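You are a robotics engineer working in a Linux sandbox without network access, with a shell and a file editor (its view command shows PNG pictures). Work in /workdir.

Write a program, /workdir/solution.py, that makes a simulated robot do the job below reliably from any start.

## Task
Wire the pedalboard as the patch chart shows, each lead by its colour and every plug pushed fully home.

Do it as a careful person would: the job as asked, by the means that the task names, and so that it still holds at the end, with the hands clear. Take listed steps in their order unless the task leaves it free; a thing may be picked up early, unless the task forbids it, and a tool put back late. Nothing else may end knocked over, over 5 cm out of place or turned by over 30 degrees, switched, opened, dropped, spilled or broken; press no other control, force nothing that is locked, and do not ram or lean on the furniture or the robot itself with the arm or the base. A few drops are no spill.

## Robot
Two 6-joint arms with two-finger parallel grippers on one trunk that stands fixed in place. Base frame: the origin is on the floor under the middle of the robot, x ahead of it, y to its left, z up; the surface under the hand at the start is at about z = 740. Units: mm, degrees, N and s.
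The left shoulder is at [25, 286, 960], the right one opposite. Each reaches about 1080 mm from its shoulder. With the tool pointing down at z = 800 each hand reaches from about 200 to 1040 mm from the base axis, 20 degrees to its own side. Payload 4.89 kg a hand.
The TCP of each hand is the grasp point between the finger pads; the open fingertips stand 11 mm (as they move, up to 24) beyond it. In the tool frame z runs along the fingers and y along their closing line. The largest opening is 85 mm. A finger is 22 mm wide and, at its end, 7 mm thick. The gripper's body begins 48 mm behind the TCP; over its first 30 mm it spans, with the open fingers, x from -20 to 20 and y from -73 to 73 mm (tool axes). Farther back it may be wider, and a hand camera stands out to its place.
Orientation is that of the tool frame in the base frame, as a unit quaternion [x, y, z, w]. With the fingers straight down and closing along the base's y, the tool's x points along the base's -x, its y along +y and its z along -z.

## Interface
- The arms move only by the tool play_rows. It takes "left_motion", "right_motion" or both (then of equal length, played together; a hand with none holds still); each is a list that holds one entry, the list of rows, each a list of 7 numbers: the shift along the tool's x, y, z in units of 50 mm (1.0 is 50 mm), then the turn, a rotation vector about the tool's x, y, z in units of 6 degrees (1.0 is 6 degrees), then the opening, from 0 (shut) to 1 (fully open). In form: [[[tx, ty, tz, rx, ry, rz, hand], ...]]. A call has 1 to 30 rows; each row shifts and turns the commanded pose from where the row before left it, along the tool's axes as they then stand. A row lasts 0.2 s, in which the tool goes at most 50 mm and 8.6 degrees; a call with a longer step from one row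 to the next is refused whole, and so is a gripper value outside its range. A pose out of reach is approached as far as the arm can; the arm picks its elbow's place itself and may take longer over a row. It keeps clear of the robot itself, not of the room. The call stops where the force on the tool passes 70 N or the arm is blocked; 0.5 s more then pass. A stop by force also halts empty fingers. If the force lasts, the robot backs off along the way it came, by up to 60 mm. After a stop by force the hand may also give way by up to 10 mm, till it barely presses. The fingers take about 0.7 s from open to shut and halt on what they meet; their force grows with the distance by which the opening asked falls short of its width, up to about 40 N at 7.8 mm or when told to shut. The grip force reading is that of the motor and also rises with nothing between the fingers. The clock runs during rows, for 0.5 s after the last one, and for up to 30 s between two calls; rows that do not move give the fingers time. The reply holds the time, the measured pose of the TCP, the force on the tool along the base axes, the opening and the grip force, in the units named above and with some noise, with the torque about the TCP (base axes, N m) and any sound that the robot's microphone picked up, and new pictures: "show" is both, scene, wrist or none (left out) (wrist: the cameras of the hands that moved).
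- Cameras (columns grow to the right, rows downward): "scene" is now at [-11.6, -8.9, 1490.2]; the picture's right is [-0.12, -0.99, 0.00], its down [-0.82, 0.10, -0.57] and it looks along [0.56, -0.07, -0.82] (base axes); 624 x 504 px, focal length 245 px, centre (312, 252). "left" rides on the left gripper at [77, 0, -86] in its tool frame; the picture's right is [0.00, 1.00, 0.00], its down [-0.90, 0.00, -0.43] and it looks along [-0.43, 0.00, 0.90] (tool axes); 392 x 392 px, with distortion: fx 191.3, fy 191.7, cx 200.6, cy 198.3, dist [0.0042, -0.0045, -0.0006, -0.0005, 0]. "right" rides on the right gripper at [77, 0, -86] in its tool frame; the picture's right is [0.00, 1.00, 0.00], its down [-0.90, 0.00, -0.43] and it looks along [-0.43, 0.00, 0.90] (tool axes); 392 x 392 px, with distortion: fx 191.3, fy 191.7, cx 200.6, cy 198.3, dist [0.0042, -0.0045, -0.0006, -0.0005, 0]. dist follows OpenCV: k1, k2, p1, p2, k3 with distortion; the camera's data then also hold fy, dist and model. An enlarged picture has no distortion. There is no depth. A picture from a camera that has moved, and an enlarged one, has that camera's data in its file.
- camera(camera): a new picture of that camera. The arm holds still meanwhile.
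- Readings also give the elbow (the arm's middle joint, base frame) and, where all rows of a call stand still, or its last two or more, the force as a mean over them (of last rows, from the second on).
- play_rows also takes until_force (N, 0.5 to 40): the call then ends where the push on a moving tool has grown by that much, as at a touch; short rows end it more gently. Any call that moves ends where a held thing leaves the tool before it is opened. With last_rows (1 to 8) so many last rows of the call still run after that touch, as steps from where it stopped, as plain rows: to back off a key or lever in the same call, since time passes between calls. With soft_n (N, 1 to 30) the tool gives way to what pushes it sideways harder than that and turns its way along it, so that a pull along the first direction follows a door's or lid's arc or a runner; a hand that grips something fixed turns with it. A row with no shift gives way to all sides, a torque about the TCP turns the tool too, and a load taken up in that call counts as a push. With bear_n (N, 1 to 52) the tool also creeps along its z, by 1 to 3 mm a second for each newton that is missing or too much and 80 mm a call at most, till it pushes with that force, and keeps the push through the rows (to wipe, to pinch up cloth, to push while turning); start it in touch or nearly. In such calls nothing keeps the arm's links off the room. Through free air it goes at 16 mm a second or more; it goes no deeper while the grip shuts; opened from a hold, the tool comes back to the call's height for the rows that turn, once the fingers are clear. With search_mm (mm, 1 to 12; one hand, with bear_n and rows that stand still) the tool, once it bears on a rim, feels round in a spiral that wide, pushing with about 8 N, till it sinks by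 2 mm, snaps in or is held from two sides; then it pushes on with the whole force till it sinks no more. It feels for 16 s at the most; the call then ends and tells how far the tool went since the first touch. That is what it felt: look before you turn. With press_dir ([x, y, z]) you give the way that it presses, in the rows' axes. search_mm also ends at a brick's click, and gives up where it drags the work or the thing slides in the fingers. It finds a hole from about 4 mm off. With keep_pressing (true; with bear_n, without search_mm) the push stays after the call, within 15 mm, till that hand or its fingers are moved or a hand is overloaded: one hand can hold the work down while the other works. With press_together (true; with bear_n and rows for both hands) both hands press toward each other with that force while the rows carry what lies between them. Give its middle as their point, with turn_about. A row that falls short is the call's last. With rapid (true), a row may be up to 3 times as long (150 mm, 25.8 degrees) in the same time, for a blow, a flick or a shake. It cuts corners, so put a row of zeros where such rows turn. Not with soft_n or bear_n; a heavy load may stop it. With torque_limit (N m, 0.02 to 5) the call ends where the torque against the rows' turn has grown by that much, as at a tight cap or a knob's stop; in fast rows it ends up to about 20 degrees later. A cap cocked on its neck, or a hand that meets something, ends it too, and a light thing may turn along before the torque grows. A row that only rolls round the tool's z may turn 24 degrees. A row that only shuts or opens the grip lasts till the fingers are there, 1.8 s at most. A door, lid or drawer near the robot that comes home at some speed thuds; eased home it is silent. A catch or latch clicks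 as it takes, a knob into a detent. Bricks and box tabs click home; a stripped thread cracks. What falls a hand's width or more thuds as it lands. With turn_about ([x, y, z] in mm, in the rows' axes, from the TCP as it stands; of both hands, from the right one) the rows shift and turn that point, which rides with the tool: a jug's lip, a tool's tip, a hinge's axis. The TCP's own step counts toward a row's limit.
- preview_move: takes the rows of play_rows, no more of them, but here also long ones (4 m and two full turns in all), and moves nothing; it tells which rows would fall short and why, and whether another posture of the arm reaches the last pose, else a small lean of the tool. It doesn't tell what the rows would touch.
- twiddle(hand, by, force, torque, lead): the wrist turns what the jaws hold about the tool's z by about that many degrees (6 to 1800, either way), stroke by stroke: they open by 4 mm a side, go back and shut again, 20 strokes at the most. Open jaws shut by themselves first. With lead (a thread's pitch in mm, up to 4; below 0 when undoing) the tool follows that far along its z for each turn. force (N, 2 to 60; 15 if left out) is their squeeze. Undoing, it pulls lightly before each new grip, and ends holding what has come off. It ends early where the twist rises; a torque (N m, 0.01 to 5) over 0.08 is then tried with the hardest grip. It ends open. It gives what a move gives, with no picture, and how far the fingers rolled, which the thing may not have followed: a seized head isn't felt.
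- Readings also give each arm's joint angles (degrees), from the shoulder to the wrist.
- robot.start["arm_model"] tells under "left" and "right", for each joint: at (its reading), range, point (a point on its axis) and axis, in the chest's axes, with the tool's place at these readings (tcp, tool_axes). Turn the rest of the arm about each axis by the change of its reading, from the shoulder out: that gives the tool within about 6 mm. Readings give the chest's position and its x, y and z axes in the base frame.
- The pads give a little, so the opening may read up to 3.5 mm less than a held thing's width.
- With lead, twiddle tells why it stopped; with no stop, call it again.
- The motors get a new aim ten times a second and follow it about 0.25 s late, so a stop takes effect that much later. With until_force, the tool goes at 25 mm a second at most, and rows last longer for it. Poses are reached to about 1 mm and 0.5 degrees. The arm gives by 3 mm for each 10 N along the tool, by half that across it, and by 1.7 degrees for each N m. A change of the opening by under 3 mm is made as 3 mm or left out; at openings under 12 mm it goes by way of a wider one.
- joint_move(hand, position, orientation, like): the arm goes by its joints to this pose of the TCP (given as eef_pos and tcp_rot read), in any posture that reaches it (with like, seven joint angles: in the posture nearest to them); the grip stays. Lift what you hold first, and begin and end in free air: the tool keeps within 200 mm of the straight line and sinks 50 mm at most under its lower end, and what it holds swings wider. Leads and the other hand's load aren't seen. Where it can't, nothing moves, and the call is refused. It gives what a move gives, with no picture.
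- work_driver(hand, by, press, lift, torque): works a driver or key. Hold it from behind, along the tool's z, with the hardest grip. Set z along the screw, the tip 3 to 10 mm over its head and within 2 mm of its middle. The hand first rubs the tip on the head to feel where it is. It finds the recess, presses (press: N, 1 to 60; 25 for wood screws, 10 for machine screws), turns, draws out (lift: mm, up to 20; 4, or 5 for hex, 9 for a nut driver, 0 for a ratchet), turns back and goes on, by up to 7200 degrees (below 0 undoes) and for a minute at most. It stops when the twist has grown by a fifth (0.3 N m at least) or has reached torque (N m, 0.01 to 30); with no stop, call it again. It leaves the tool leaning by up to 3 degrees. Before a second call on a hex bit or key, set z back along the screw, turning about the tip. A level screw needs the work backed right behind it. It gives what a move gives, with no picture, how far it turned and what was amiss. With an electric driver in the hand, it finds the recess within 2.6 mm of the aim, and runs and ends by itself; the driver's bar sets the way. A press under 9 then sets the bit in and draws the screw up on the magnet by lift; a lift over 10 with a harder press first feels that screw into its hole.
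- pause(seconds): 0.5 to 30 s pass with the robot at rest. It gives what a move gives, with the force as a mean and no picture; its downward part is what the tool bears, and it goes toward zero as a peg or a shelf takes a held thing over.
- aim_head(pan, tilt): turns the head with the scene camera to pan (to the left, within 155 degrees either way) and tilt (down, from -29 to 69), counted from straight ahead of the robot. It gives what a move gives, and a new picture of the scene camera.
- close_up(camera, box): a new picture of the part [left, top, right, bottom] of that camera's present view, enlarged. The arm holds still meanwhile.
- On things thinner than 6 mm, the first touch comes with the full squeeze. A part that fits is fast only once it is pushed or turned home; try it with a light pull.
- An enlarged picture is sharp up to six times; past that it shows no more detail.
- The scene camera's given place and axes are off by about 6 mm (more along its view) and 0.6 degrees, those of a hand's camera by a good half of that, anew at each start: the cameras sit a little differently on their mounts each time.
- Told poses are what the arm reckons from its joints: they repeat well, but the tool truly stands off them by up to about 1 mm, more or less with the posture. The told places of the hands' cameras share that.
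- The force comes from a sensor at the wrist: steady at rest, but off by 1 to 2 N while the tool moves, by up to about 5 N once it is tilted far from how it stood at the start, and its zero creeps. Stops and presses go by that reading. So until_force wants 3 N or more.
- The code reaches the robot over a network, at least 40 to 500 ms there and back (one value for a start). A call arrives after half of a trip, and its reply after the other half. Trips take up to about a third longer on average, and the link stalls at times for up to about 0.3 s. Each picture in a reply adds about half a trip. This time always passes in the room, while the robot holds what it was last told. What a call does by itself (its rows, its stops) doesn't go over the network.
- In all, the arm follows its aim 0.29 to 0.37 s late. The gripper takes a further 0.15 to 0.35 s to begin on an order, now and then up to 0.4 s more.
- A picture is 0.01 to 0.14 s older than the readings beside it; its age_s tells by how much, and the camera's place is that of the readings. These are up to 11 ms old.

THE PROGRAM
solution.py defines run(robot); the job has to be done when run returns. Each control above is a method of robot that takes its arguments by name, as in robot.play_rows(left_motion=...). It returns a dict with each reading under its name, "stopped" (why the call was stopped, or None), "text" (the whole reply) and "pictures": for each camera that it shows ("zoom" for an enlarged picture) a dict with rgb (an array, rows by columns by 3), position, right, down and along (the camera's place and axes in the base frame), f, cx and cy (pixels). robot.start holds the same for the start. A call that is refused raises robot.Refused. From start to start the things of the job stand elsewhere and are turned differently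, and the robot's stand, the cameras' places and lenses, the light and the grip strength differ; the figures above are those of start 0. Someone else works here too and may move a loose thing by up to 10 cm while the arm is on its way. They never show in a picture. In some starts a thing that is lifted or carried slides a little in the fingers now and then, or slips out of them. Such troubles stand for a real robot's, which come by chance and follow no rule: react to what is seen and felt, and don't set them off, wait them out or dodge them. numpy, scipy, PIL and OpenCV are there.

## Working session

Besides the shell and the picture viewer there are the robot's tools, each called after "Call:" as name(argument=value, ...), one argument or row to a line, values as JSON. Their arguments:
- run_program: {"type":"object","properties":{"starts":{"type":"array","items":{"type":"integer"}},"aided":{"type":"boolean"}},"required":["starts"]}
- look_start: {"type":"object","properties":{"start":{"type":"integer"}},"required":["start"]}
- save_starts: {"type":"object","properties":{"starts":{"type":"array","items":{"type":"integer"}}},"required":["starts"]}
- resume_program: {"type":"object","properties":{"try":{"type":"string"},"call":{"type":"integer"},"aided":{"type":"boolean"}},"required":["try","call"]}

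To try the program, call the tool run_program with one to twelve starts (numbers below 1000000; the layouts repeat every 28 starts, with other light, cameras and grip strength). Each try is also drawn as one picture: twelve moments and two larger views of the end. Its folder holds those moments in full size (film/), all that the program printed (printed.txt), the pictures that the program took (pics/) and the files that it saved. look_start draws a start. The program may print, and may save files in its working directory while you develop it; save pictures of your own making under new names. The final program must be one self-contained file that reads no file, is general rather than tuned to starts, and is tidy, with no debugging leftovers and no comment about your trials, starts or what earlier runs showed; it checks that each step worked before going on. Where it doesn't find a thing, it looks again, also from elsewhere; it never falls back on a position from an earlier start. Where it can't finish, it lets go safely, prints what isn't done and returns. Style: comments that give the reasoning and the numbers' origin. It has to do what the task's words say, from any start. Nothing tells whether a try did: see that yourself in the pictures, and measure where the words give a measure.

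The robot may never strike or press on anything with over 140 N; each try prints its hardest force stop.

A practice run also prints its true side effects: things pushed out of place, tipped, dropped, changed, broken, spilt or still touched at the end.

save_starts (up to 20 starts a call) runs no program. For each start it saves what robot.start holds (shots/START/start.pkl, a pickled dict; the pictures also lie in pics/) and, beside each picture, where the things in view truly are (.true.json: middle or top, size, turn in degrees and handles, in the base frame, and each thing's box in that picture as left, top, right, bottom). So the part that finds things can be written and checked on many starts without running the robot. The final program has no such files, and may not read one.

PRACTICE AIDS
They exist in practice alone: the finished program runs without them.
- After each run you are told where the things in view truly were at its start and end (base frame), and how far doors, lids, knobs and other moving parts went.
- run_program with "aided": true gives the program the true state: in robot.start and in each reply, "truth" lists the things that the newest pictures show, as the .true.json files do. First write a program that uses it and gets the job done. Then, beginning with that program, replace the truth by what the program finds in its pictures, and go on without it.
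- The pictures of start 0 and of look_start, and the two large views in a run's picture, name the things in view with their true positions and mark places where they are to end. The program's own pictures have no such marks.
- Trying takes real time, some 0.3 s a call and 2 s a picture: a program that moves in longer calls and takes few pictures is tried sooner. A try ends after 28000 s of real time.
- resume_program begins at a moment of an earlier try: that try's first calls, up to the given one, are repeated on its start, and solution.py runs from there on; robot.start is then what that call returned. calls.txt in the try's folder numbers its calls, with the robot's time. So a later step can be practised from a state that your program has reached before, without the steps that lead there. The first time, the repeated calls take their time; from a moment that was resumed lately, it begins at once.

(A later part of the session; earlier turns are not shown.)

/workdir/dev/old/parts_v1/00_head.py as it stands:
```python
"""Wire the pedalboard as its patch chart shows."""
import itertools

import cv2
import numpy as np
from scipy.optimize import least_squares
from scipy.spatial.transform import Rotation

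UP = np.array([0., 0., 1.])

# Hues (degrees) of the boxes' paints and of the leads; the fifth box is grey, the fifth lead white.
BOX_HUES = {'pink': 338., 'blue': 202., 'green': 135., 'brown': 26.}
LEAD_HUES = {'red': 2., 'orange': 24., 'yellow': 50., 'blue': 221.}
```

```bash
cd /workdir/dev && timeout 550 python t_ins.py 016; for d in runs/014_start* runs/016_start*; do echo -n "${d#runs/}: "; grep -o "choose -> (.*" $d/log.txt | sed -E 's/choose -> \((.)[a-z]*@\[ *(-?[0-9]+)\. *(-?[0-9]+)\.\]\/(-?[0-9]+)\/[0-9.]+ ([0-9])\)/\1\5(\2,\3)/' | grep "^[or]" | tr '\n' ' '; echo; done; grep -A8 "push 13.0 False" runs/016_start4/log.txt | grep -v "give\|rise\|grip" | cut -c1-125 | tail -22
```

```text
start13 41 True 13.2 off [  0.4 -33.1  -1.7] tilt 90 yaw 0.26730658461681855
start14 110 False 5.9 off [ -0.3 -34.   -0.2] tilt 90 yaw -0.40767198779667524
start14 159 False 7.0 off [  0.8 -33.6  -0.4] tilt 90 yaw -0.18120763545547902
start19 41 False 5.4 off [ -1.2 -32.5   0. ] tilt 90 yaw 0.18296268079851075
start19 117 False 4.3 off [  1.7 -37.2  -0.4] tilt 90 yaw 0.10747421392039769
start20 41 False 4.8 off [ -1.5 -34.1   0.1] tilt 91 yaw 0.46061976994471365
start20 257 False 6.4 off [ -0.4 -33.4  -0.2] tilt 90 yaw 0.30994159564198753
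start21 176 False 1.0 off [ -0.3 -33.   -0.5] tilt 90 yaw 0.3974245422593583
start23 194 False 7.7 off [ -0.1 -32.    0.3] tilt 90 yaw 0.4107138276123976
start23 214 False 0.4 off [ -1.  -37.4  -0.5] tilt 91 yaw -0.513897032324877
start24 206 False 1.0 off [ -0.8 -32.3  -1.7] tilt 90 yaw -0.36497074397007623
start24 225 False 4.1 off [ -0.3 -35.5   0. ] tilt 90 yaw -0.36497074397007623
start25 82 False 4.9 off [  2.6 -38.1  -0.5] tilt 90 yaw -0.20617577139626064
start25 116 False 4.0 off [  0.4 -35.6   0.9] tilt 90 yaw -0.543704284639972
start25 157 False 5.6 off [  0.5 -36.5   0.4] tilt 91 yaw -0.1667638050428195
start25 178 False 0.3 off [  0.1 -32.3  -0.5] tilt 91 yaw 0.5117071330443252
start25 220 False 0.1 off [ -0.3 -31.8  -0.4] tilt 90 yaw -0.5639792002129127
start25 241 False 8.0 off [  1.1 -36.2  -0.3] tilt 90 yaw 0.36053233290897424
_start4 44 False 0.8 off [ -0.8 -34.7  -0.7] tilt 90 yaw -0.10848931767101533
_start4 65 False 2.1 off [ -0.4 -34.4  -0.2] tilt 90 yaw -0.4092518019144933
_start4 84 False 6.2 off [ -0.3 -32.6  -1.1] tilt 90 yaw 0.13960965129821545
_start4 122 False 0.7 off [  0.9 -37.9  -0.6] tilt 90 yaw 0.13960965129820124
_start4 168 False -0.2 off [ -0.8 -32.9  -1. ] tilt 89 yaw -0.8049380638398418
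_start4 188 False 1.0 off [ -0.6 -32.1   0.3] tilt 91 yaw 0.270451076222912
_start4 210 False 5.5 off [ -2.  -38.4  -0.4] tilt 91 yaw 0.19516100193311559
_start4 244 False 7.4 off [  0.3 -30.6   0.1] tilt 91 yaw 0.1409961981369463
_start4 263 False 1.2 off [  1.9 -36.2   0.6] tilt 90 yaw 0.14099619813696052
_start5 170 False 8.3 off [  1.1 -32.7   0.3] tilt 91 yaw -0.9589473355690643
_start5 190 False 0.2 off [  2.4 -38.5  -1.3] tilt 90 yaw -0.034336475631803864
_start5 224 False 6.6 off [  0.3 -32.4   1.1] tilt 91 yaw 0.24538267865557373
_start5 245 False 1.4 off [ -2.2 -39.4  -0.9] tilt 90 yaw 0.3207718187183133
014_start1: o1(-40,-78) o3(4,-73) r6(-76,-126) r2(-115,-129) 
014_start10: r6(-47,-90) r2(-91,-81) o1(24,-77) o3(18,-63) 
014_start12: o1(-66,-97) o3(-20,-90) r6(-108,-96) r2(-161,-48) 
014_start18: o1(-13,-142) o3(28,-22) r6(-90,-115) r2(-137,-116) r6(-74,-91) r6(-61,-87) r2(-178,-103) r6(-65,-44) r6(50,-82) r6(53,-90) r6(52,-95) r6(45,-99) r6(52,-97) 
014_start2: o1(-51,-64) o3(-7,-62) r6(-82,-127) r2(-124,-132) 
014_start22: r6(-60,-84) r2(-48,-130) o1(-27,-105) o1(-102,-85) o3(-11,-76) 
014_start7: o1(-41,-102) o3(8,-111) r6(-130,-120) r2(-77,-133) 
014_start8: r6(-38,-78) r2(-84,-73) o1(16,-112) o3(101,-49) o3(27,-36) 
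016_start11: r6(-71,-79) r2(-112,-77) o1(1,-88) o3(61,-35) 
016_start13: r6(-56,-81) r2(-98,-68) o1(-11,-65) o3(55,-35) 
016_start14: o1(-64,-115) o3(-17,-108) r6(-109,-89) r2(-147,-57) 
016_start17: r6(-58,-101) r2(-102,-102) o1(4,-94) o3(24,-58) 
016_start19: r6(-34,-104) r2(-81,-101) o1(-4,-75) o3(62,-34) 
016_start20: r6(-61,-122) r2(-104,-124) o1(-7,-113) o3(87,-43) o3(90,-30) o3(19,-30) 
016_start21: o1(-48,-102) o3(-8,-102) r6(-132,-73) r2(-127,-70) 
016_start23: o1(-49,-72) o3(-5,-75) r6(-92,-69) r2(-151,-43) 
016_start24: r6(-68,-99) r2(-109,-91) o1(-0,-67) o3(66,-36) 
016_start25: o1(8,-65) o3(46,-81) r6(-66,-147) r2(-54,-143) 
016_start4: r6(-62,-123) r2(-108,-123) o1(7,-83) o3(74,-29) o3(46,-37) 
016_start5: r6(-81,-76) r2(-123,-78) o1(-27,-122) o3(45,-69) o3(68,-45) 
 442.8 #213     go:131<shift:145<push:1258 [209.7 -12.9  19.4] F [ 3.2  0.8 -2.7] gap 13.5
 444.7 #214     go:131<shift:145<push:1255 [210.3  -7.6  19.4] F [  0.8 -13.4  -0.8] gap 14.0
 444.7 #214 push 38.0 True snapped False depth 34.9 force 13.4
 445.6 #215     go:131<shift:145<push:1258 [210.2  -7.7  19.3] F [ 5.7  0.3 -2.6] gap 14.0
--
 505.6 #244 push 13.0 False snapped False depth 7.4 force 1.6
 510.7 #245     search:154<enter:1268<plug_in:1309 [ 19.6 -25.5  18.4] F [ 0.2 -2.8 -0.1] gap 13.5 stopped in row 3 (right ha
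 510.7 #245 search 15.0
 513.8 #246     go:131<shift:145<push:1255 [ 19.7 -12.5  17.2] F [  0.5 -20.    0.2] gap 13.5 heard: snap
 513.8 #246 push 33.5 True snapped True depth 27.8 force 20.0
 514.9 #247     go:131<shift:145<push:1258 [ 19.6 -12.6  17.1] F [ 1.2 -1.3 -3.3] gap 13.5
 521.9 #250     go:131<travel:872<look_down:974 [   0.1 -101.7  249. ] F [ 1.  -0.8 -1.7] gap 25.2
--
 561.2 #263 push 13.0 False snapped False depth 1.2 force 1.2
 568.7 #264     search:154<enter:1268<plug_in:1309 [-209.   -22.6   18.8] F [ 0.4 -1.8 -0.1] gap 13.5 stopped in row 3 (right
 568.7 #264 search 18.1
 571.4 #265     go:131<shift:145<push:1255 [-210.6  -11.2   18.2] F [ -4.4 -15.5   0. ] gap 13.5
 571.4 #265 push 33.5 True snapped False depth 29.1 force 15.5
 572.5 #266     go:131<shift:145<push:1258 [-210.6  -11.3   18. ] F [-3.5  0.7 -3.2] gap 13.5
 574.5 #267     go:131<shift:145<push:1255 [-210.7   -6.2   18. ] F [ -4.  -17.2   0.9] gap 13.5
 574.5 #267 push 38.0 True snapped False depth 34.0 force 17.2
 575.4 #268     go:131<shift:145<push:1258 [-210.7   -6.2   17.9] F [-4.5 -4.3 -1.9] gap 13.5
```

```bash
cd /workdir/dev; ls; wc -l parts/*; cat build.sh; cat parts/00_head.py parts/10_arm.py
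```

```text
H.pkl
V.pkl
build.sh
cal_008_start12.pkl
cal_008_start15.pkl
cal_008_start16.pkl
cal_008_start18.pkl
cal_008_start22.pkl
cal_008_start6.pkl
cal_008_start8.pkl
cal_008_start9.pkl
collect.py
cols.py
cols2.py
debug.py
geo.py
geo2.py
geo3.py
hand.py
lib0.py
load.py
odd.py
old
ov0.png
ov1.png
overview.py
parts
reach.py
res.py
resume.py
runs
shots
story.py
sub.py
t.png
t.py
t2.png
t_board.py
t_chart.py
t_chart2.py
t_clut.py
t_hand.py
t_ins.py
t_like.py
t_ortho.py
t_p2.py
t_p3.py
t_pitch.py
t_plugs.py
t_reg.py
t_reg0.py
tile.py
traced.py
view.py
   14 parts/00_head.py
  226 parts/10_arm.py
  190 parts/20_board.py
   64 parts/30_chart.py
  151 parts/40_leads.py
   58 parts/45_close.py
   98 parts/50_grasp.py
  650 parts/60_job.py
 1451 total
#!/bin/bash
# build.sh [final]
cd /workdir/dev
if [ "$1" = final ]; then cat parts/*.py | grep -v '^ *note(' > ../solution.py
else (cat parts/*.py; echo; cat traced.py debug.py) > ../solution.py; fi
python -m pyflakes ../solution.py 2>/dev/null; python -c "import ast;ast.parse(open('/workdir/solution.py').read())"; wc -l ../solution.py
"""Wire the pedalboard as its patch chart shows."""
import itertools
import re

import cv2
import numpy as np
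from scipy.optimize import least_squares
from scipy.spatial.transform import Rotation

UP = np.array([0., 0., 1.])

# Hues (degrees) of the boxes' paints and of the leads; the fifth box is grey, the fifth lead white.
BOX_HUES = {'pink': 338., 'blue': 202., 'green': 135., 'brown': 26.}
LEAD_HUES = {'red': 2., 'orange': 24., 'yellow': 50., 'blue': 221.}


# ---------------------------------------------------------------- geometry

def along(heading):
    """Level unit vector with this heading (degrees from the base's x)."""
    return np.array([np.cos(np.radians(heading)), np.sin(np.radians(heading)), 0.])


def heading_of(vector):
    return float(np.degrees(np.arctan2(vector[1], vector[0])))


def wrap(angle):
    return (angle + 180.) % 360. - 180.


def tool_axes(heading, lean):
    """Fingers down and closing across the heading, the camera trailing behind; with a lean
    the wrist tips back, so that the fingers point forward and down."""
    turn = Rotation.from_euler('ZY', [heading, -lean], degrees=True)
    return turn.as_matrix() @ np.diag([-1., 1., -1.])


# ---------------------------------------------------------------- arm

class Arm:
    """One arm, moved in straight lines between poses (TCP, heading, lean)."""

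    # From robot.start["arm_model"]: the arm's plane passes 135 mm from its base axis, the last
    # two joints cross 242 mm behind the TCP and 100 mm from the one before, and the two long
    # links make 817 mm. 800 keeps the elbow bent by 23 degrees; the wrist rolls 175 either way.
    SIDE_STEP, HAND, WRIST, STRETCH, ROLL = 135., 242., 100., 800., 166.

    def __init__(self, robot, side):
        self.robot, self.side = robot, side
        self.reply = robot.start
        self.base = np.add(robot.start['chest position'], robot.start['arm_model'][side]['point'][0])
        self.heading = 0.
        self.opening = self.gap
        self.snapped = False
        self.take_measured()

    def reading(self, name):
        return np.array(self.reply[f'{self.side}_{name}'], float)

    @property
    def tcp(self):
        return self.reading('eef_pos')

    @property
    def axes(self):
        return Rotation.from_quat(self.reading('tcp_rot')).as_matrix()

    @property
    def gap(self):
        return float(self.reading('finger_gap'))

    @property
    def force(self):
        return self.reading('wrist_force')

    def take_measured(self):
        """Rows add to the commanded pose, which isn't told; after a stop it is the measured one."""
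        self.aim, self.aim_axes = self.tcp, self.axes
        self.heading += wrap(heading_of(self.axes[:, 1]) - 90. - self.heading)
        self.lean = float(np.degrees(np.arctan2(self.axes[:, 2] @ along(self.heading), -self.axes[2, 2])))

    def posture(self, tcp, heading, lean):
        """How far the two long links must stretch, and the heading of the arm's plane."""
        pointing = tool_axes(heading, lean)[:, 2]
        wrist = tcp - self.HAND * pointing - self.base
        outward = 1. if self.side == 'left' else -1.
        plane = heading_of(wrist) + outward * np.degrees(np.arcsin(self.SIDE_STEP / np.hypot(*wrist[:2])))
        normal = along(plane + 90.)
        link = np.cross(pointing, normal)
        wrist = wrist - self.WRIST * link / np.linalg.norm(link)
        return np.linalg.norm(wrist - normal * (wrist @ normal)), plane

    def reaches(self, tcp, heading, lean):
        stretch, plane = self.posture(tcp, heading, lean)
        return stretch < self.STRETCH and abs(wrap(heading - plane)) < self.ROLL

    def rows_through(self, poses, speed, opening):
        rows, shift, turn = [], self.aim, self.aim_axes
        last = self.aim, self.heading, self.lean
        for tcp, heading, lean in poses:
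            # The heading is counted from the arm's plane, so the wrist never rolls through its stop.
            plane = self.posture(tcp, heading, lean)[1]
            goal = np.array(tcp, float), plane + wrap(heading - plane), lean
            # A row lasts 0.2 s and may turn 8.6 degrees.
            count = int(np.ceil(max(np.linalg.norm(goal[0] - last[0]) / (0.2 * speed),
                                    np.hypot(goal[1] - last[1], goal[2] - last[2]) / 7.5, 1.)))
            for part in np.arange(1, count + 1) / count:
                place, *angles = (a + part * (b - a) for a, b in zip(last, goal))
                axes = tool_axes(*angles)
                roll = Rotation.from_matrix(turn.T @ axes).as_rotvec(degrees=True)
                row = np.r_[turn.T @ (place - shift) / 50., roll / 6., opening / 85.]
                rows.append((row.tolist(), place, axes, angles))
                shift, turn = place, axes
            last = goal
        return rows

    def play(self, rows, **options):
        self.reply = self.robot.play_rows(**{f'{self.side}_motion': [rows]}, **options)
        self.snapped |= bool(re.search('heard:.*snap', self.reply['text']))

    def go(self, *poses, speed=200., opening=None, guard=None):
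        """Move through the poses; False if a force (guard, N) or anything else stopped the move."""
        if opening is not None:
            self.opening = opening
        options = {} if guard is None else {'until_force': guard}
        rows = self.rows_through(poses, speed, min(self.opening, 85.))
        before = self.force
        for first in range(0, len(rows), 30):
            batch = rows[first:first + 30]
            self.play([row[0] for row in batch], **options)
            _, self.aim, self.aim_axes, (self.heading, self.lean) = batch[-1]
            if self.reply['stopped']:
                self.take_measured()
                return False
        # In free air the tool stands at its commanded pose but for the joints' steps of about
        # 1 mm. Leaning half on the reading keeps the book-keeping from drifting.
        if np.linalg.norm(self.force - before) < 2.5:
            self.aim = (self.aim + self.tcp) / 2.
            off = Rotation.from_matrix(self.aim_axes.T @ self.axes).as_rotvec()
            self.aim_axes = self.aim_axes @ Rotation.from_rotvec(off / 2.).as_matrix()
        return True

    def shift(self, by, **options):
        return self.go((self.aim + by, self.heading, self.lean), **options)

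    def grip(self, opening):
        """A single row that only moves the fingers lasts till they are there."""
        self.opening = opening
        self.play([[0., 0., 0., 0., 0., 0., opening / 85.]])

    def search(self, direction):
        """Feel round for a hole, pressing this way."""
        self.play([[0., 0., 0., 0., 0., 0., self.opening / 85.]] * 3, bear_n=14., search_mm=7.,
                  press_dir=(self.aim_axes.T @ direction).tolist())
        self.take_measured()


# ---------------------------------------------------------------- cameras

class View:
    """An enlarged picture (these have no distortion) and the pinhole camera that took it."""

    def __init__(self, picture, mount=np.zeros(6)):
        self.rgb = picture['rgb'].astype(np.float32) / 255.
        self.f, self.middle = picture['f'], np.array([picture['cx'], picture['cy']])
        self.told = (np.array(picture['position']),
                     np.column_stack([picture['right'], picture['down'], picture['along']]))
        self.remount(mount)

    def remount(self, mount):
        """Correct the told pose by a shift (mm) and a turn (degrees) in the camera's axes."""
        place, axes = self.told
        self.place = place + axes @ mount[:3]
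        self.axes = axes @ Rotation.from_rotvec(mount[3:], degrees=True).as_matrix()

    def project(self, points):
        seen = (points - self.place) @ self.axes
        return self.middle + self.f * seen[..., :2] / np.maximum(seen[..., 2:], 1e-3)

    def on_plane(self, pixels, point, normal):
        flat = (np.asarray(pixels, float) - self.middle) / self.f
        rays = np.concatenate([flat, np.ones_like(flat[..., :1])], axis=-1) @ self.axes.T
        return self.place + rays * ((point - self.place) @ normal / (rays @ normal))[..., None]

    def sample(self, points, image=None):
        """The picture (or a map made from it) at a grid of points in space; 0 outside."""
        pixels = self.project(points).astype(np.float32)
        return cv2.remap(self.rgb if image is None else image, pixels, None, cv2.INTER_LINEAR)


class Camera:
    """Takes enlarged pictures of places in the room."""

    def __init__(self, robot, name):
        self.robot, self.name = robot, name
        self.mount = np.zeros(6)
        self.whole = View(robot.start['pictures'][name])

    def picture(self, pixel, zoom):
        size = np.array(self.whole.rgb.shape[1::-1])
        span = np.round(size / zoom)
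        corner = np.clip(np.round(pixel - span / 2.), 0, size - span)
        reply = self.robot.close_up(camera=self.name, box=[int(k) for k in (*corner, *(corner + span))])
        return View(reply['pictures']['zoom'], self.mount)

    def look(self, point, zoom):
        return self.picture(self.whole.project(point), zoom)


class HandCamera(Camera):
    def __init__(self, robot, arm):
        super().__init__(robot, arm.side)
        self.arm = arm
        self.offset = arm.axes.T @ (self.whole.place - arm.tcp)
        self.turn = arm.axes.T @ self.whole.axes

    def look(self, point, zoom):
        self.whole.told = self.arm.tcp + self.arm.axes @ self.offset, self.arm.axes @ self.turn
        self.whole.remount(self.mount)
        return super().look(point, zoom)

    def pose_at(self, place, heading, lean):
        """The tool pose that puts the camera at this place."""
        return place - tool_axes(heading, lean) @ self.offset, heading, lean


def grid(origin, across, down, columns, rows):
    """Points of a plane, laid out like the pixels of a picture."""
    return origin + np.asarray(columns)[None, :, None] * across + np.asarray(rows)[:, None, None] * down


def hsv_of(rgb):
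    return np.moveaxis(cv2.cvtColor(np.ascontiguousarray(rgb, np.float32), cv2.COLOR_RGB2HSV), -1, 0)


def blobs(mask, least):
    """The pixels (column, row) of each connected patch of at least that area."""
    count, labels, stats, _ = cv2.connectedComponentsWithStats(mask.astype(np.uint8))
    return [np.argwhere(labels == k)[:, ::-1] for k in range(1, count) if stats[k, cv2.CC_STAT_AREA] >= least]
```

```bash
cd /workdir/dev; cat parts/60_job.py
```

```text
# ---------------------------------------------------------------- the job

class Setback(Exception):
    """A step didn't work; the hand lets go, and the job goes on from a new look."""


class Stuck(Exception):
    """The job can't go on."""


class Hold:
    """How a plug sits in the fingers: its middle (from the TCP, in the tool's axes), and the
    tool's lean at which it lies level."""

    def __init__(self, arm, plug):
        self.arm, self.colour, self.lean, self.seen = arm, plug.colour, arm.lean, False
        # Shutting centres it.
        self.offset = arm.axes.T @ (plug.middle - arm.tcp) * [1., 0., 1.]

    @property
    def plug(self):
        return Plug(self.colour, self.arm.tcp + self.arm.axes @ self.offset, self.arm.heading)

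    def correct(self, ahead, left=0., up=0.):
        self.offset = self.arm.axes.T @ (self.plug.at(ahead, left, up) - self.arm.tcp)

    def pose_for(self, plug):
        """The tool's pose that has the held plug lie like this one."""
        return plug.middle - tool_axes(plug.heading, self.lean) @ self.offset, plug.heading, self.lean


class Wiring:
    """Finds the jacks, reads the chart, and plugs the leads in with the right hand."""

    # A plug snaps home with its pin 29 mm deep. From 15 mm on it takes up to 15 N, at which the arm
    # gives by 4.5 mm. The board slides at 16 N on its outer jacks, at 25 N and more on the inner.
    HOME, GIVE = 29., 4.5
    # The job takes 12 steps if all goes well.
    STEPS = 30
    # Places (right, inward, up) of the hand's camera from which the mat is searched.
    VIEWPOINTS = (0., -178., 336.), (-190., -130., 280.), (220., -130., 280.), (0., -290., 300.)

    def __init__(self, robot):
        self.robot = robot
        self.arm = Arm(robot, 'right')
        self.head, self.eye = Camera(robot, 'scene'), HandCamera(robot, self.arm)
        self.bench = 740.       # as the task says; feel_bench measures it
        self.board = None
        self.pedals = None      # pictures by which the board is found again
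        self.top = None         # the last survey
        self.rest_force = self.arm.force    # the sensor's zero creeps, and is taken anew at each survey
        self.names = None       # (box colour, length of the word): jack
        self.wanted = {}        # jack: colour of its lead
        self.plugged = set()
        self.pressed = []       # the jack of each plug that was pressed a further time
        self.tried = []         # each plug, as it lay, whose try didn't end in a jack
        self.hold = None

    # ---- moving

    def feel(self, *poses, guard, speed=200., what):
        if not self.arm.go(*poses, guard=guard, speed=speed):
            raise Setback(f'stopped {what}')

    def travel(self, tcp, heading, lean, **options):
        """Go to a pose high over the bench, or as near to it as the arm reaches."""
        while self.arm.posture(tcp, heading, lean)[0] > self.arm.STRETCH:
            tcp = tcp - 10. * along(heading_of(tcp - self.arm.base))
        if not self.arm.go((tcp, heading, lean), **options):
            raise Setback('stopped on the way')

    def park(self):
        """Out of the head's view of the bench."""
        self.travel(np.array([400., -430., 1080.]), 0., 0.)

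    def give_way(self):
        """Follow the pull of a taut cable for a short way, unless that leads into the board; False if there is none."""
        arm = self.arm
        pull = (arm.force - self.rest_force) * [1., 1., 0.]
        if np.linalg.norm(pull) < 2.5:
            return False
        step = 20. * pull / np.linalg.norm(pull)
        body = hand_outline(self.tips(), arm.heading, arm.lean, arm.gap)
        if self.hold:
            body = np.vstack([body, self.hold.plug.at(Plug.TIP)])
        note('give way', pull @ self.board.right, pull @ self.board.inward)
        return self.board.clearance(body + step, self.plugged) > 3. and arm.shift(step, guard=8.)

    def slacken(self):
        for _ in range(5):
            if not self.give_way():
                return

    def rise(self):
        """Draw the fingers out along their length, till their tips are well over the pedals.
        A taut cable would cling to the pads and tow the board; a slack one falls off."""
        for _ in range(6):
            pointing = self.arm.aim_axes[:, 2]
            way = (self.bench + 120. - self.arm.aim[2]) / pointing[2] - FINGER_REACH
            if way > -1.:
                return
            self.arm.shift(way * pointing, guard=6.)
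            self.slacken()

    def lower(self):
        """Bring the fingertips down to the mat, or onto what lies there."""
        self.slacken()
        corner = FINGER_WIDTH / 2. * np.sin(np.radians(self.arm.lean))
        self.arm.shift((self.bench + 1. + corner - self.tips()[2]) * UP, guard=4.)

    def tips(self):
        return self.arm.tcp + FINGER_REACH * self.arm.axes[:, 2]

    # ---- the board and the chart

    def find_board_roughly(self):
        self.park()
        for pan, tilt, zoom in ((3., 40., 1.7), (3., 40., 1.), (25., 45., 1.3), (-20., 45., 1.3), (0., 55., 1.)):
            self.head.whole = View(self.robot.aim_head(pan=pan, tilt=tilt)['pictures']['scene'])
            board = rough_board(self.head.picture(self.head.whole.middle, zoom), self.bench)
            if board is not None:
                return board
        raise Stuck('the pedalboard was not found')

    def sight_jacks(self, right, turn, slope, distance, lean):
        """Look at the row of jacks from a place given by its bearing from a point of the row."""
        target, heading = self.board.at(right), self.board.heading + turn
        back = np.sin(np.radians(slope)) * UP - np.cos(np.radians(slope)) * along(heading)
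        self.travel(*self.eye.pose_at(target + distance * back, heading, lean))
        view = self.eye.look(target, 1.9)
        self.board, holes = match_jacks(view, self.board, find_holes(view, self.board, -290., 290., 45.))
        return view, holes

    def measure_board(self):
        """Find the jacks and read their names. Seen from well different sides, the same holes also
        tell how the hand's camera truly sits on its mount."""
        for higher in (0., 8., -6.):
            self.board = self.find_board_roughly()
            self.travel(self.board.at(0., -180., 260.), self.board.heading, 0., opening=85.)
            sightings = [self.sight_jacks(right, 0., 45. + higher, 290., 20.) for right in (-110., 110.)]
            # Taken between sightings that must agree, this picture shows the board as it is measured.
            overview = self.look_down(self.VIEWPOINTS[0]).view
            self.arm.grip(85.)
            sightings += [self.sight_jacks(60. * side, 35. * side, 55. + higher, 230., 10.) for side in (1., -1.)]
            sightings.append(self.sight_jacks(0., 0., 30. + higher, 260., 40.))
            if sum(len(holes) > 2 for _, holes in sightings) < 4:
                continue
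            board, mount, miss = fit_board(sightings, self.board)
            self.names = name_jacks(sightings, board) if miss < 0.6 else None
            if self.names:
                overview.remount(mount)
                self.board, self.eye.mount, self.pedals = board, mount, board.end_pedals(overview)
                return
        raise Stuck('the jacks were not all found and named')

    def read_patch(self):
        """The chart stands behind the board. Two pictures of it must read alike."""
        self.park()
        readings = []
        for up, right, zoom in itertools.product((165., 230., 100.), (-30., 80., -140.), (4., 3.2)):
            chart = read_chart(self.head.look(self.board.at(right, 260., up), zoom))
            if chart is not None:
                wanted = {int(self.names[end]): colour for colour, ends in chart.items() for end in ends}
                if wanted in readings:
                    self.wanted = wanted
                    return
                readings.append(wanted)
        raise Stuck('the patch chart could not be read')

    def look_down(self, viewpoint):
        self.travel(*self.eye.pose_at(self.board.at(*viewpoint), self.board.heading, 0.), opening=24.)
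        view = self.eye.picture(self.eye.whole.middle, 1.)
        return TopView(view, self.board, self.board.at(0., -120.), 420, 260, self.bench)

    def survey(self):
        """Look at the whole mat, and follow the board: it creeps with each push, and may be moved."""
        for _ in range(5):
            self.top = self.look_down(self.VIEWPOINTS[0])
            self.rest_force = self.arm.force
            before, found = self.board, self.board.found_in(self.top.view, self.pedals)
            self.board = found or self.find_board_roughly()
            note('moved', before.local(self.board.middle)[:2], self.board.heading - before.heading, found is None)
            if found and max(np.linalg.norm(found.jack(end) - before.jack(end)) for end in (0, -1)) < 6.:
                return
        raise Stuck('the pedalboard was not found again')

    def feel_bench(self):
        """The plugs are taken 1 mm over the mat, so its height is felt, on its barest spot."""
        right, inward, _ = np.moveaxis(self.board.local(self.top.points), -1, 0)
        room = room_around(~self.top.mat) * (np.abs(right) < 200.) * (inward < -70.)
        spot = self.top.points[np.unravel_index(room.argmax(), room.shape)] - Plug.RADIUS * UP
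        self.travel(*tool_pose(spot + 100. * UP, self.board.heading, 0.), opening=14.)
        self.feel(tool_pose(spot + 10. * UP, self.board.heading, 0.), guard=4., what='over the bare mat')
        if self.arm.go(tool_pose(spot - 12. * UP, self.board.heading, 0.), speed=4., guard=3.):
            raise Stuck('the bench was not felt where it was seen')
        self.bench = self.tips()[2]
        self.rise()

    # ---- choosing

    def open_jacks(self, colour):
        return [jack for jack in sorted(self.wanted) if self.wanted[jack] == colour and jack not in self.plugged]

    def socket(self, jack):
        """The mouth of a jack. Its height is counted from the bench as felt, like that of the plugs."""
        return np.r_[self.board.jack(jack)[:2], self.bench + Board.JACK_HEIGHT]

    def seated(self, jack, out=0.):
        """The plug of this jack, standing out of it by so much."""
        return Plug(self.wanted[jack], self.socket(jack) - (Plug.SHOULDER + out) * self.board.inward, self.board.heading)

    def loose_plugs(self, top):
        """The plugs on the mat, best first; those that are in their jacks may show over it too."""
        plugs = []
        for colour in top.paint:
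            if self.open_jacks(colour):
                seated = [top.pixels(self.seated(jack).middle) for jack in self.plugged if self.wanted[jack] == colour]
                plugs += [plug for plug in top.plugs(colour) if all(
                    np.linalg.norm(top.pixels(plug.middle) - pixel) > 14. for pixel in seated)]
        return self.best_of(plugs)

    def best_of(self, plugs):
        """Of these sightings, the best for as many different plugs as are still loose."""
        kept = []
        for plug in sorted(plugs, key=lambda plug: -plug.score):
            mates = [other for other in kept if other.colour == plug.colour]
            if len(mates) < len(self.open_jacks(plug.colour)) and all(other.room_at(plug.middle) > 4. for other in mates):
                kept.append(plug)
        return kept

    def find_plugs(self):
        """Where a plug is hidden or doubtful, look from elsewhere."""
        plugs = self.loose_plugs(self.top)
        for viewpoint in self.VIEWPOINTS[1:]:
            if sum(plug.clear for plug in plugs) < len(self.wanted) - len(self.plugged):
                plugs = self.best_of(plugs + self.loose_plugs(self.look_down(viewpoint)))
        if not plugs:
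            # One that slipped from the fingers may hang in its jack; the last check sees to that.
            self.plugged.update(self.plugs_in_row())
            raise Setback('no loose plug is to be seen')
        return plugs

    def tries(self, plug, within=np.inf):
        """How often this lead was tried in vain, or a plug of it that lay within so far of this one."""
        return sum(other.colour == plug.colour and np.linalg.norm(other.middle - plug.middle) < within for other in self.tried)

    def choose(self, plugs):
        """The next (plug, jack). A lead is finished before the next is begun, unless it keeps
        failing. Leads with short ways go first, so that the long ones are laid over the rest."""
        jobs = []
        for plug in plugs:
            jacks = self.open_jacks(plug.colour)
            mate = next((other for other in plugs if other.colour == plug.colour and other is not plug), plug)
            way = max(np.linalg.norm((plug.middle + mate.middle) / 2. - self.board.jack(jack)) for jack in jacks)
            right, mate_right = (self.board.local(other.middle)[0] for other in (plug, mate))
            for jack in jacks:
                # The cable is stiff. The other plug stays put if it lies a good half of the cable's
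                # 380 mm from this jack; nearer it is shoved against the board, farther it is towed.
                span = np.linalg.norm(mate.middle - self.board.jack(jack))
                cost = max(200. - span, 0., 1.5 * (span - 260.))
                # The cable curls if the plug is carried across the other one, less so if that
                # happens after it is plugged.
                cost += 250. * ((right - mate_right) * (Board.JACKS[jack] - mate_right) < 0.)
                cost += 60. * ((right < mate_right) != (jack == jacks[0]))
                cost += 300. * (self.lean_for(plug, jack) is None) + 150. * (not plug.clear) + 200. * self.tries(plug, 12.)
                jobs.append(((self.tries(plug) // 4, len(jacks), round(way), cost), plug, jack))
        return min(jobs, key=lambda job: job[0])[1:]

    def lean_for(self, thing, jack=None):
        """The least lean with which the arm reaches the thing (and its jack), and the hand keeps
        off the board and the plugs in it; None if there is none."""
        rooms = {}
        for lean in np.arange(0., 26., 2.5):
            tips = tips_on(thing, lean)
            places = [(tips, thing.heading), (tips + 85. * UP, thing.heading)]
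            if jack is not None:
                places.append((tips_on(self.seated(jack, -8.), lean), self.board.heading))
            if all(self.arm.reaches(*tool_pose(place, heading, lean)) for place, heading in places):
                outline = hand_outline(tips, thing.heading, lean, 2. * thing.RADIUS + 10.)
                rooms[lean] = min(self.board.clearance(outline, self.plugged), 5.)
        return max(rooms, key=rooms.get) if rooms and max(rooms.values()) > 2. else None

    def free_spot(self, plug):
        """Where to lay this plug: on bare mat, in easy reach, and not far from where it is."""
        room = room_around(~self.top.mat)
        ends = [self.board.jack(jack) for jack in self.plugged if self.wanted[jack] == plug.colour]
< truncated lines 289-348 >
...   return tool_pose(grasp.tips + shift + over * back / back[2], heading, grasp.lean)

        if grasp.entry is None:
            self.travel(*pose(grasp.aside, 85.), opening=grasp.opening)
            self.feel(pose(grasp.aside, 18.), guard=5., what='over the plug')
        else:
            self.travel(*pose(grasp.entry, 85.), opening=0.)
            self.feel(pose(grasp.entry, 17.), pose(grasp.aside, 17.), guard=8., what='between the cables')
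            arm.grip(grasp.opening)
        # A finger that only grazes a neighbour gets past it at a second, firmer go.
        if not arm.go(pose(grasp.aside, 0.), speed=10., guard=5.):
            self.feel(pose(grasp.aside, 0.), speed=10., guard=9., what='beside the plug')
        if np.linalg.norm(grasp.aside) > 1.:
            arm.go(pose(0., 0.), speed=15.)
        arm.grip(0.)

    def begin_hold(self, plug):
        """The fingers have shut on this plug, if they stand a barrel's width apart."""
        if abs(self.arm.gap - 13.7) > 1.6:
            raise Setback(f'the fingers shut to {self.arm.gap} mm')
        self.hold = Hold(self.arm, plug)

    def see_hold(self):
        """A view of the held plug, and how it shows there (see plug_shift)."""
        view = self.eye.look(self.hold.plug.at(15.), 2.8)
        shift = plug_shift(view, self.hold.plug, 12.)
        note('in hand', shift)
        self.hold.seen |= shift is not None
        return view, shift

    def way_out(self, pin_covered):
        """The poses that lift the held plug over the pedals' height. It is first drawn back from
        the board, from under a seated plug, or from under a cable that lies over its pin."""
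        held, arm = self.hold.plug, self.arm
        body = np.vstack([hand_outline(self.tips(), arm.heading, arm.lean, arm.gap), held.at(np.arange(-24., 43., 6.))])

        def merit(back):
            room = min(self.board.clearance(body + held.at(-back, 0., up) - held.middle, self.plugged)
                       for up in np.arange(0., 81., 5.))
            return min(room, 7.) + 2. * (pin_covered and back > 30.) - 0.02 * back

        start = arm.aim - max(np.arange(0., 61., 12.), key=merit) * along(held.heading)
        return [(start + up * UP, arm.heading, arm.lean) for up in (3., 80.)]

    def carry(self, jack, pin_covered):
        """Bring the held plug over its jack. Its cable may drag others along, which takes up to 10 N."""
        over = self.seated(jack, self.HOME + 25.)
        over.middle += 43. * UP
        if not self.arm.go(*self.way_out(pin_covered), self.hold.pose_for(over), guard=11.):
            # The fingers have hooked the loop of a plugged lead. Held high with its pin raised,
            # the plug lets the loop slide off backward.
            note('snag')
            self.slacken()
            rights = self.board.local(self.tips())[0], Board.JACKS[jack]
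            high = [tool_pose(self.board.at(right, -60., 120.), self.board.heading, 40.) for right in rights]
            self.feel(*high, self.hold.pose_for(over), guard=13., what='with the plug in hand')

    # ---- plugging it in

    def holes_at(self, jack, view):
        """Where the view shows a hole near this jack, the nearest first."""
        near = Board(self.socket(jack), self.board.heading)
        holes = [view.on_plane(pixel, near.middle, UP) for pixel in find_holes(view, near, -14., 14., 12.)]
        return sorted(holes, key=lambda hole: np.linalg.norm(hole - near.middle))

    def line_up(self, jack):
        """Level the held plug and bring its pin just before the jack. Both are seen in one
        picture, so that the camera's errors cancel. Returns the jack's mouth."""
        hold = self.hold
        for _ in range(3):
            self.feel(hold.pose_for(self.seated(jack, self.HOME + 12.)), guard=12., what='before the jack')
            view, shift = self.see_hold()
            if shift is None:
                # A cable may hide the boot now, but the plug must have been seen once.
                if hold.seen:
                    break
                raise Setback('no plug is seen between the fingers')
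            ahead, left, longer = shift
            dip, lift, seeming = plug_dip(view, hold.plug, longer)
            note('dip', dip)
            hold.correct(ahead - seeming, left, lift)
            # The jack takes a pin that is off by 3 degrees. Tipped forward by over 6, the fingers
            # would meet the pedal; tipped back by over 38, the camera comes near the cables.
            wanted = self.arm.lean + dip
            hold.lean = np.clip(wanted, -6., 38.)
            if abs(wanted - hold.lean) > 3.:
                raise Setback('the plug sits too aslant in the fingers')
            if abs(hold.lean - self.arm.lean) < 2.5:
                break
        holes = self.holes_at(jack, view)
        # Either the board has been moved, or, if it happens again, a cable hides the jack.
        if not holes and not self.tries(hold.plug):
            raise Setback('the jack is not to be seen')
        mouth = holes[0] if holes else self.socket(jack)
        note('jack', jack, 'seen', *self.board.local(mouth)[:2] - [Board.JACKS[jack], 0.])
        before = Plug(hold.colour, mouth - (Plug.TIP + 4.) * self.board.inward, self.board.heading)
        self.feel(hold.pose_for(before), guard=12., what='before the jack')
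        return mouth

    def depth(self, mouth):
        """How deep the held plug's pin is in the jack."""
        return (self.hold.plug.at(Plug.TIP) - mouth) @ self.board.inward

    def push(self, mouth, depth, guard, speed=8.):
        """Push the pin straight in, toward this depth or till the force stops it, and ease off."""
        arm, inward = self.arm, self.board.inward
        reached = arm.shift((depth - self.depth(mouth)) * inward, speed=speed, guard=guard)
        note('push', depth, reached, 'snapped', arm.snapped, 'depth', self.depth(mouth), 'force', -arm.force @ inward)
        if reached:
            arm.shift((arm.tcp - arm.aim) @ inward * inward, speed=20.)

    def enter(self, jack):
        """Bring the pin into the jack as far as it goes freely. Returns the jack's mouth."""
        for _ in range(2):
            mouth = self.line_up(jack)
            self.arm.snapped = False
            self.push(mouth, 13., guard=8., speed=6.)
            if self.depth(mouth) > 9.5:
                return mouth
            self.arm.search(self.board.inward)
            note('search', self.depth(mouth))
            if self.depth(mouth) > 12.:
                return mouth
            # It stands on the rim or jams aslant, and pushing on would only shove the board.
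            self.arm.shift(-(self.depth(mouth) + 10.) * self.board.inward, guard=25.)
        raise Setback('the pin did not go into the jack')

    def push_home(self, jack, mouth):
        """Push till the plug snaps in: as far as it should take, and then farther and harder."""
        for beyond, guard in ((self.GIVE, 24.), (2. * self.GIVE, 30.)):
            if not self.arm.snapped:
                self.push(mouth, self.HOME + beyond, guard)
        if not self.arm.snapped and (self.depth(mouth) < 15. or self.arm.gap < 10.):
            raise Setback('it did not go in')
        self.plugged.add(jack)
        self.tried = [plug for plug in self.tried if plug.colour != self.wanted[jack]]
        self.release()

    def release(self):
        self.hold = None
        self.arm.grip(25.)
        self.rise()

    def plug_in(self, plug, jack):
        tries = self.tries(plug, 12.)
        clutter = self.look_closely(plug, jack)
        plug = clutter.plug
        lean = self.lean_for(plug, jack)
        grasp = None if lean is None else Grasp(clutter, plug, lean)
        note('grasp', grasp, 'covered', clutter.pin_covered)
        # A finger may part two plugs that lie close; if not, the plug is moved to a better place.
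        if grasp is None or grasp.room < (0. if tries else -2.) or tries % 3 == 2:
            self.drag_out(plug)
            return
        self.take(grasp)
        self.begin_hold(plug)
        _, shift = self.see_hold()
        if shift is not None:
            self.hold.correct(*shift[:2])
        self.carry(jack, clutter.pin_covered)
        self.push_home(jack, self.enter(jack))
        if not self.arm.snapped:
            self.survey()
            self.press_again(jack)

    def press_again(self, jack):
        """Take a plug that should stand in its jack afresh, well behind its shoulder, and push it home."""
        self.pressed.append(jack)
        plug = self.seated(jack, 12.)
        lean = next((lean for lean in np.arange(5., 31., 5.) if self.arm.reaches(
            *tool_pose(tips_on(plug, lean) + 20. * self.board.inward + 50. * UP, plug.heading, lean))), 30.)
        self.travel(*tool_pose(tips_on(plug, lean) + 70. * UP, plug.heading, lean), opening=24.)
        view = self.eye.look(plug.middle, 3.)
        shift = plug_shift(view, plug, 18.)
        note('press', jack, shift)
        if shift is None and self.holes_at(jack, view):
            self.plugged.remove(jack)
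            raise Setback('a plug has come out of its jack')
        ahead, left, _ = (10., 0., 0.) if shift is None else shift
        plug.middle = plug.at(ahead, left)
        self.feel(tool_pose(tips_on(plug, lean) - 3. * self.board.inward, plug.heading, lean), guard=5., what='over the jack')
        self.arm.grip(0.)
        # Whether the fingers have the plug or find none, the jack counts as open till a push has worked.
        if self.arm.gap < 15.3:
            self.plugged.remove(jack)
        self.begin_hold(plug)
        self.arm.snapped = False
        # A plug that hangs by the tip of its pin droops, and is lined up anew.
        self.push_home(jack, self.socket(jack) if self.depth(self.socket(jack)) > 10. else self.enter(jack))

    def plugs_in_row(self):
        """{jack: how far its plug stands out}, for the jacks in which a plug of the right colour is seen."""
        self.travel(*self.eye.pose_at(self.board.at(0., -130., 280.), self.board.heading, 0.), opening=85.)
        outs = {}
        for box, right in enumerate(Board.BOXES):
            view = self.eye.look(self.board.at(right, -25.), 4.)
            for jack in (2 * box, 2 * box + 1):
                shift = plug_shift(view, self.seated(jack, 10.), 16.)
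                if shift is not None:
                    outs[jack] = 10. - shift[0]
        return outs

    def standing_out(self):
        """The jacks whose plugs aren't seen in line with the rest; home, they are within 0.5 mm."""
        outs = self.plugs_in_row()
        if 2 * len(outs) <= len(self.wanted):
            raise Setback('the plugs could not be checked')
        slope = np.median([(outs[a] - outs[b]) / (Board.JACKS[a] - Board.JACKS[b]) for a, b in itertools.combinations(outs, 2)])
        outs = {jack: out - slope * Board.JACKS[jack] for jack, out in outs.items()}
        line = np.median(list(outs.values()))
        note('check', line, [outs.get(jack, 99.) - line for jack in sorted(self.wanted)])
        return [jack for jack in sorted(self.wanted) if outs.get(jack, np.inf) - line > 1.2]

    # ---- setbacks

    def drag_out(self, plug):
        """Tow a plug that can't be taken where it lies to a free spot, by its cable."""
        arm, clutter = self.arm, self.look_over(plug)
        plug, grasps = clutter.plug, {}
        # The fingers need 15 mm of bare cable behind the boot.
        for number, stretch in list(enumerate(clutter.cable, 1))[2::2]:
            lean = self.lean_for(stretch)
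            if lean is not None:
                grasps[5. * number - plug.BOOT] = Grasp(clutter, stretch, lean)
        if not grasps:
            raise Setback('neither the plug nor its cable can be reached')
        length = max(grasps, key=lambda length: min(grasps[length].room, 4.) - 0.02 * length
                     - 0.15 * grasps[length].lean - (grasps[length].entry is not None))
        spot = self.free_spot(plug)
        note('drag', plug, length, grasps[length], 'to', spot)
        self.take(grasps[length])
        if arm.gap < 1.:
            raise Setback('the fingers missed the cable')
        arm.go((arm.aim - 35. * along(arm.heading) + 12. * UP, arm.heading, arm.lean),
               tool_pose(spot.at(-length, 0., 15.), spot.heading, 0.), guard=7.)
        self.lower()
        self.release()

    def let_go(self):
        """Lay a held plug down on a free spot, and lift the hand clear."""
        arm = self.arm
        if self.hold is not None and arm.gap > 10.:
            # Straight back first, out of the jack and away from the row.
            arm.shift(-np.clip(self.board.local(self.hold.plug.middle)[1] + 80., 0., 70.) * self.board.inward, guard=25.)
            spot = self.free_spot(self.hold.plug)
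            note('lay down', spot)
            spot.middle += 70. * UP
            arm.go(self.hold.pose_for(spot), guard=7.)
            self.lower()
        if arm.opening == 0. and arm.gap > 0.5:
            arm.grip(max(arm.gap + 10., 12.))
        self.hold = None
        self.rise()

    # ---- the whole

    def step(self):
        """Do the next thing that the job needs; True when there is none."""
        self.survey()
        if not self.wanted:
            self.feel_bench()
            self.read_patch()
        elif len(self.plugged) < len(self.wanted):
            plug, jack = self.choose(self.find_plugs())
            try:
                self.plug_in(plug, jack)
            finally:
                if jack not in self.plugged:
                    self.tried.append(plug)
        else:
            faults = self.standing_out()
            if not faults:
                return True
            jack = min(faults, key=self.pressed.count)
            if self.pressed.count(jack) >= 3:
                raise Stuck(f'a {self.wanted[jack]} plug is not seen fully home, though it was pressed again')
            self.press_again(jack)
        return False

    def work(self):
        # The left hand isn't needed, and leaves the head's view of the bench.
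        Arm(self.robot, 'left').go((np.array([330., 430., 1080.]), 0., 0.))
        for _ in range(self.STEPS):
            try:
                if not self.names:
                    self.measure_board()
                if self.step():
                    return
            except Setback as setback:
                print(f'Setback: {setback}.')
                self.let_go()
        raise Stuck('too many setbacks')


def run(robot):
    wiring = Wiring(robot)
    try:
        wiring.work()
        print('All leads are plugged as the chart shows, and seen fully home.')
    except (Stuck, robot.Refused) as reason:
        wiring.let_go()
        missing = [colour for jack, colour in wiring.wanted.items() if jack not in wiring.plugged]
        print(f'Not done: {reason}. Plugs left out: {(", ".join(missing) or "none") if wiring.wanted else "all"}.')
```

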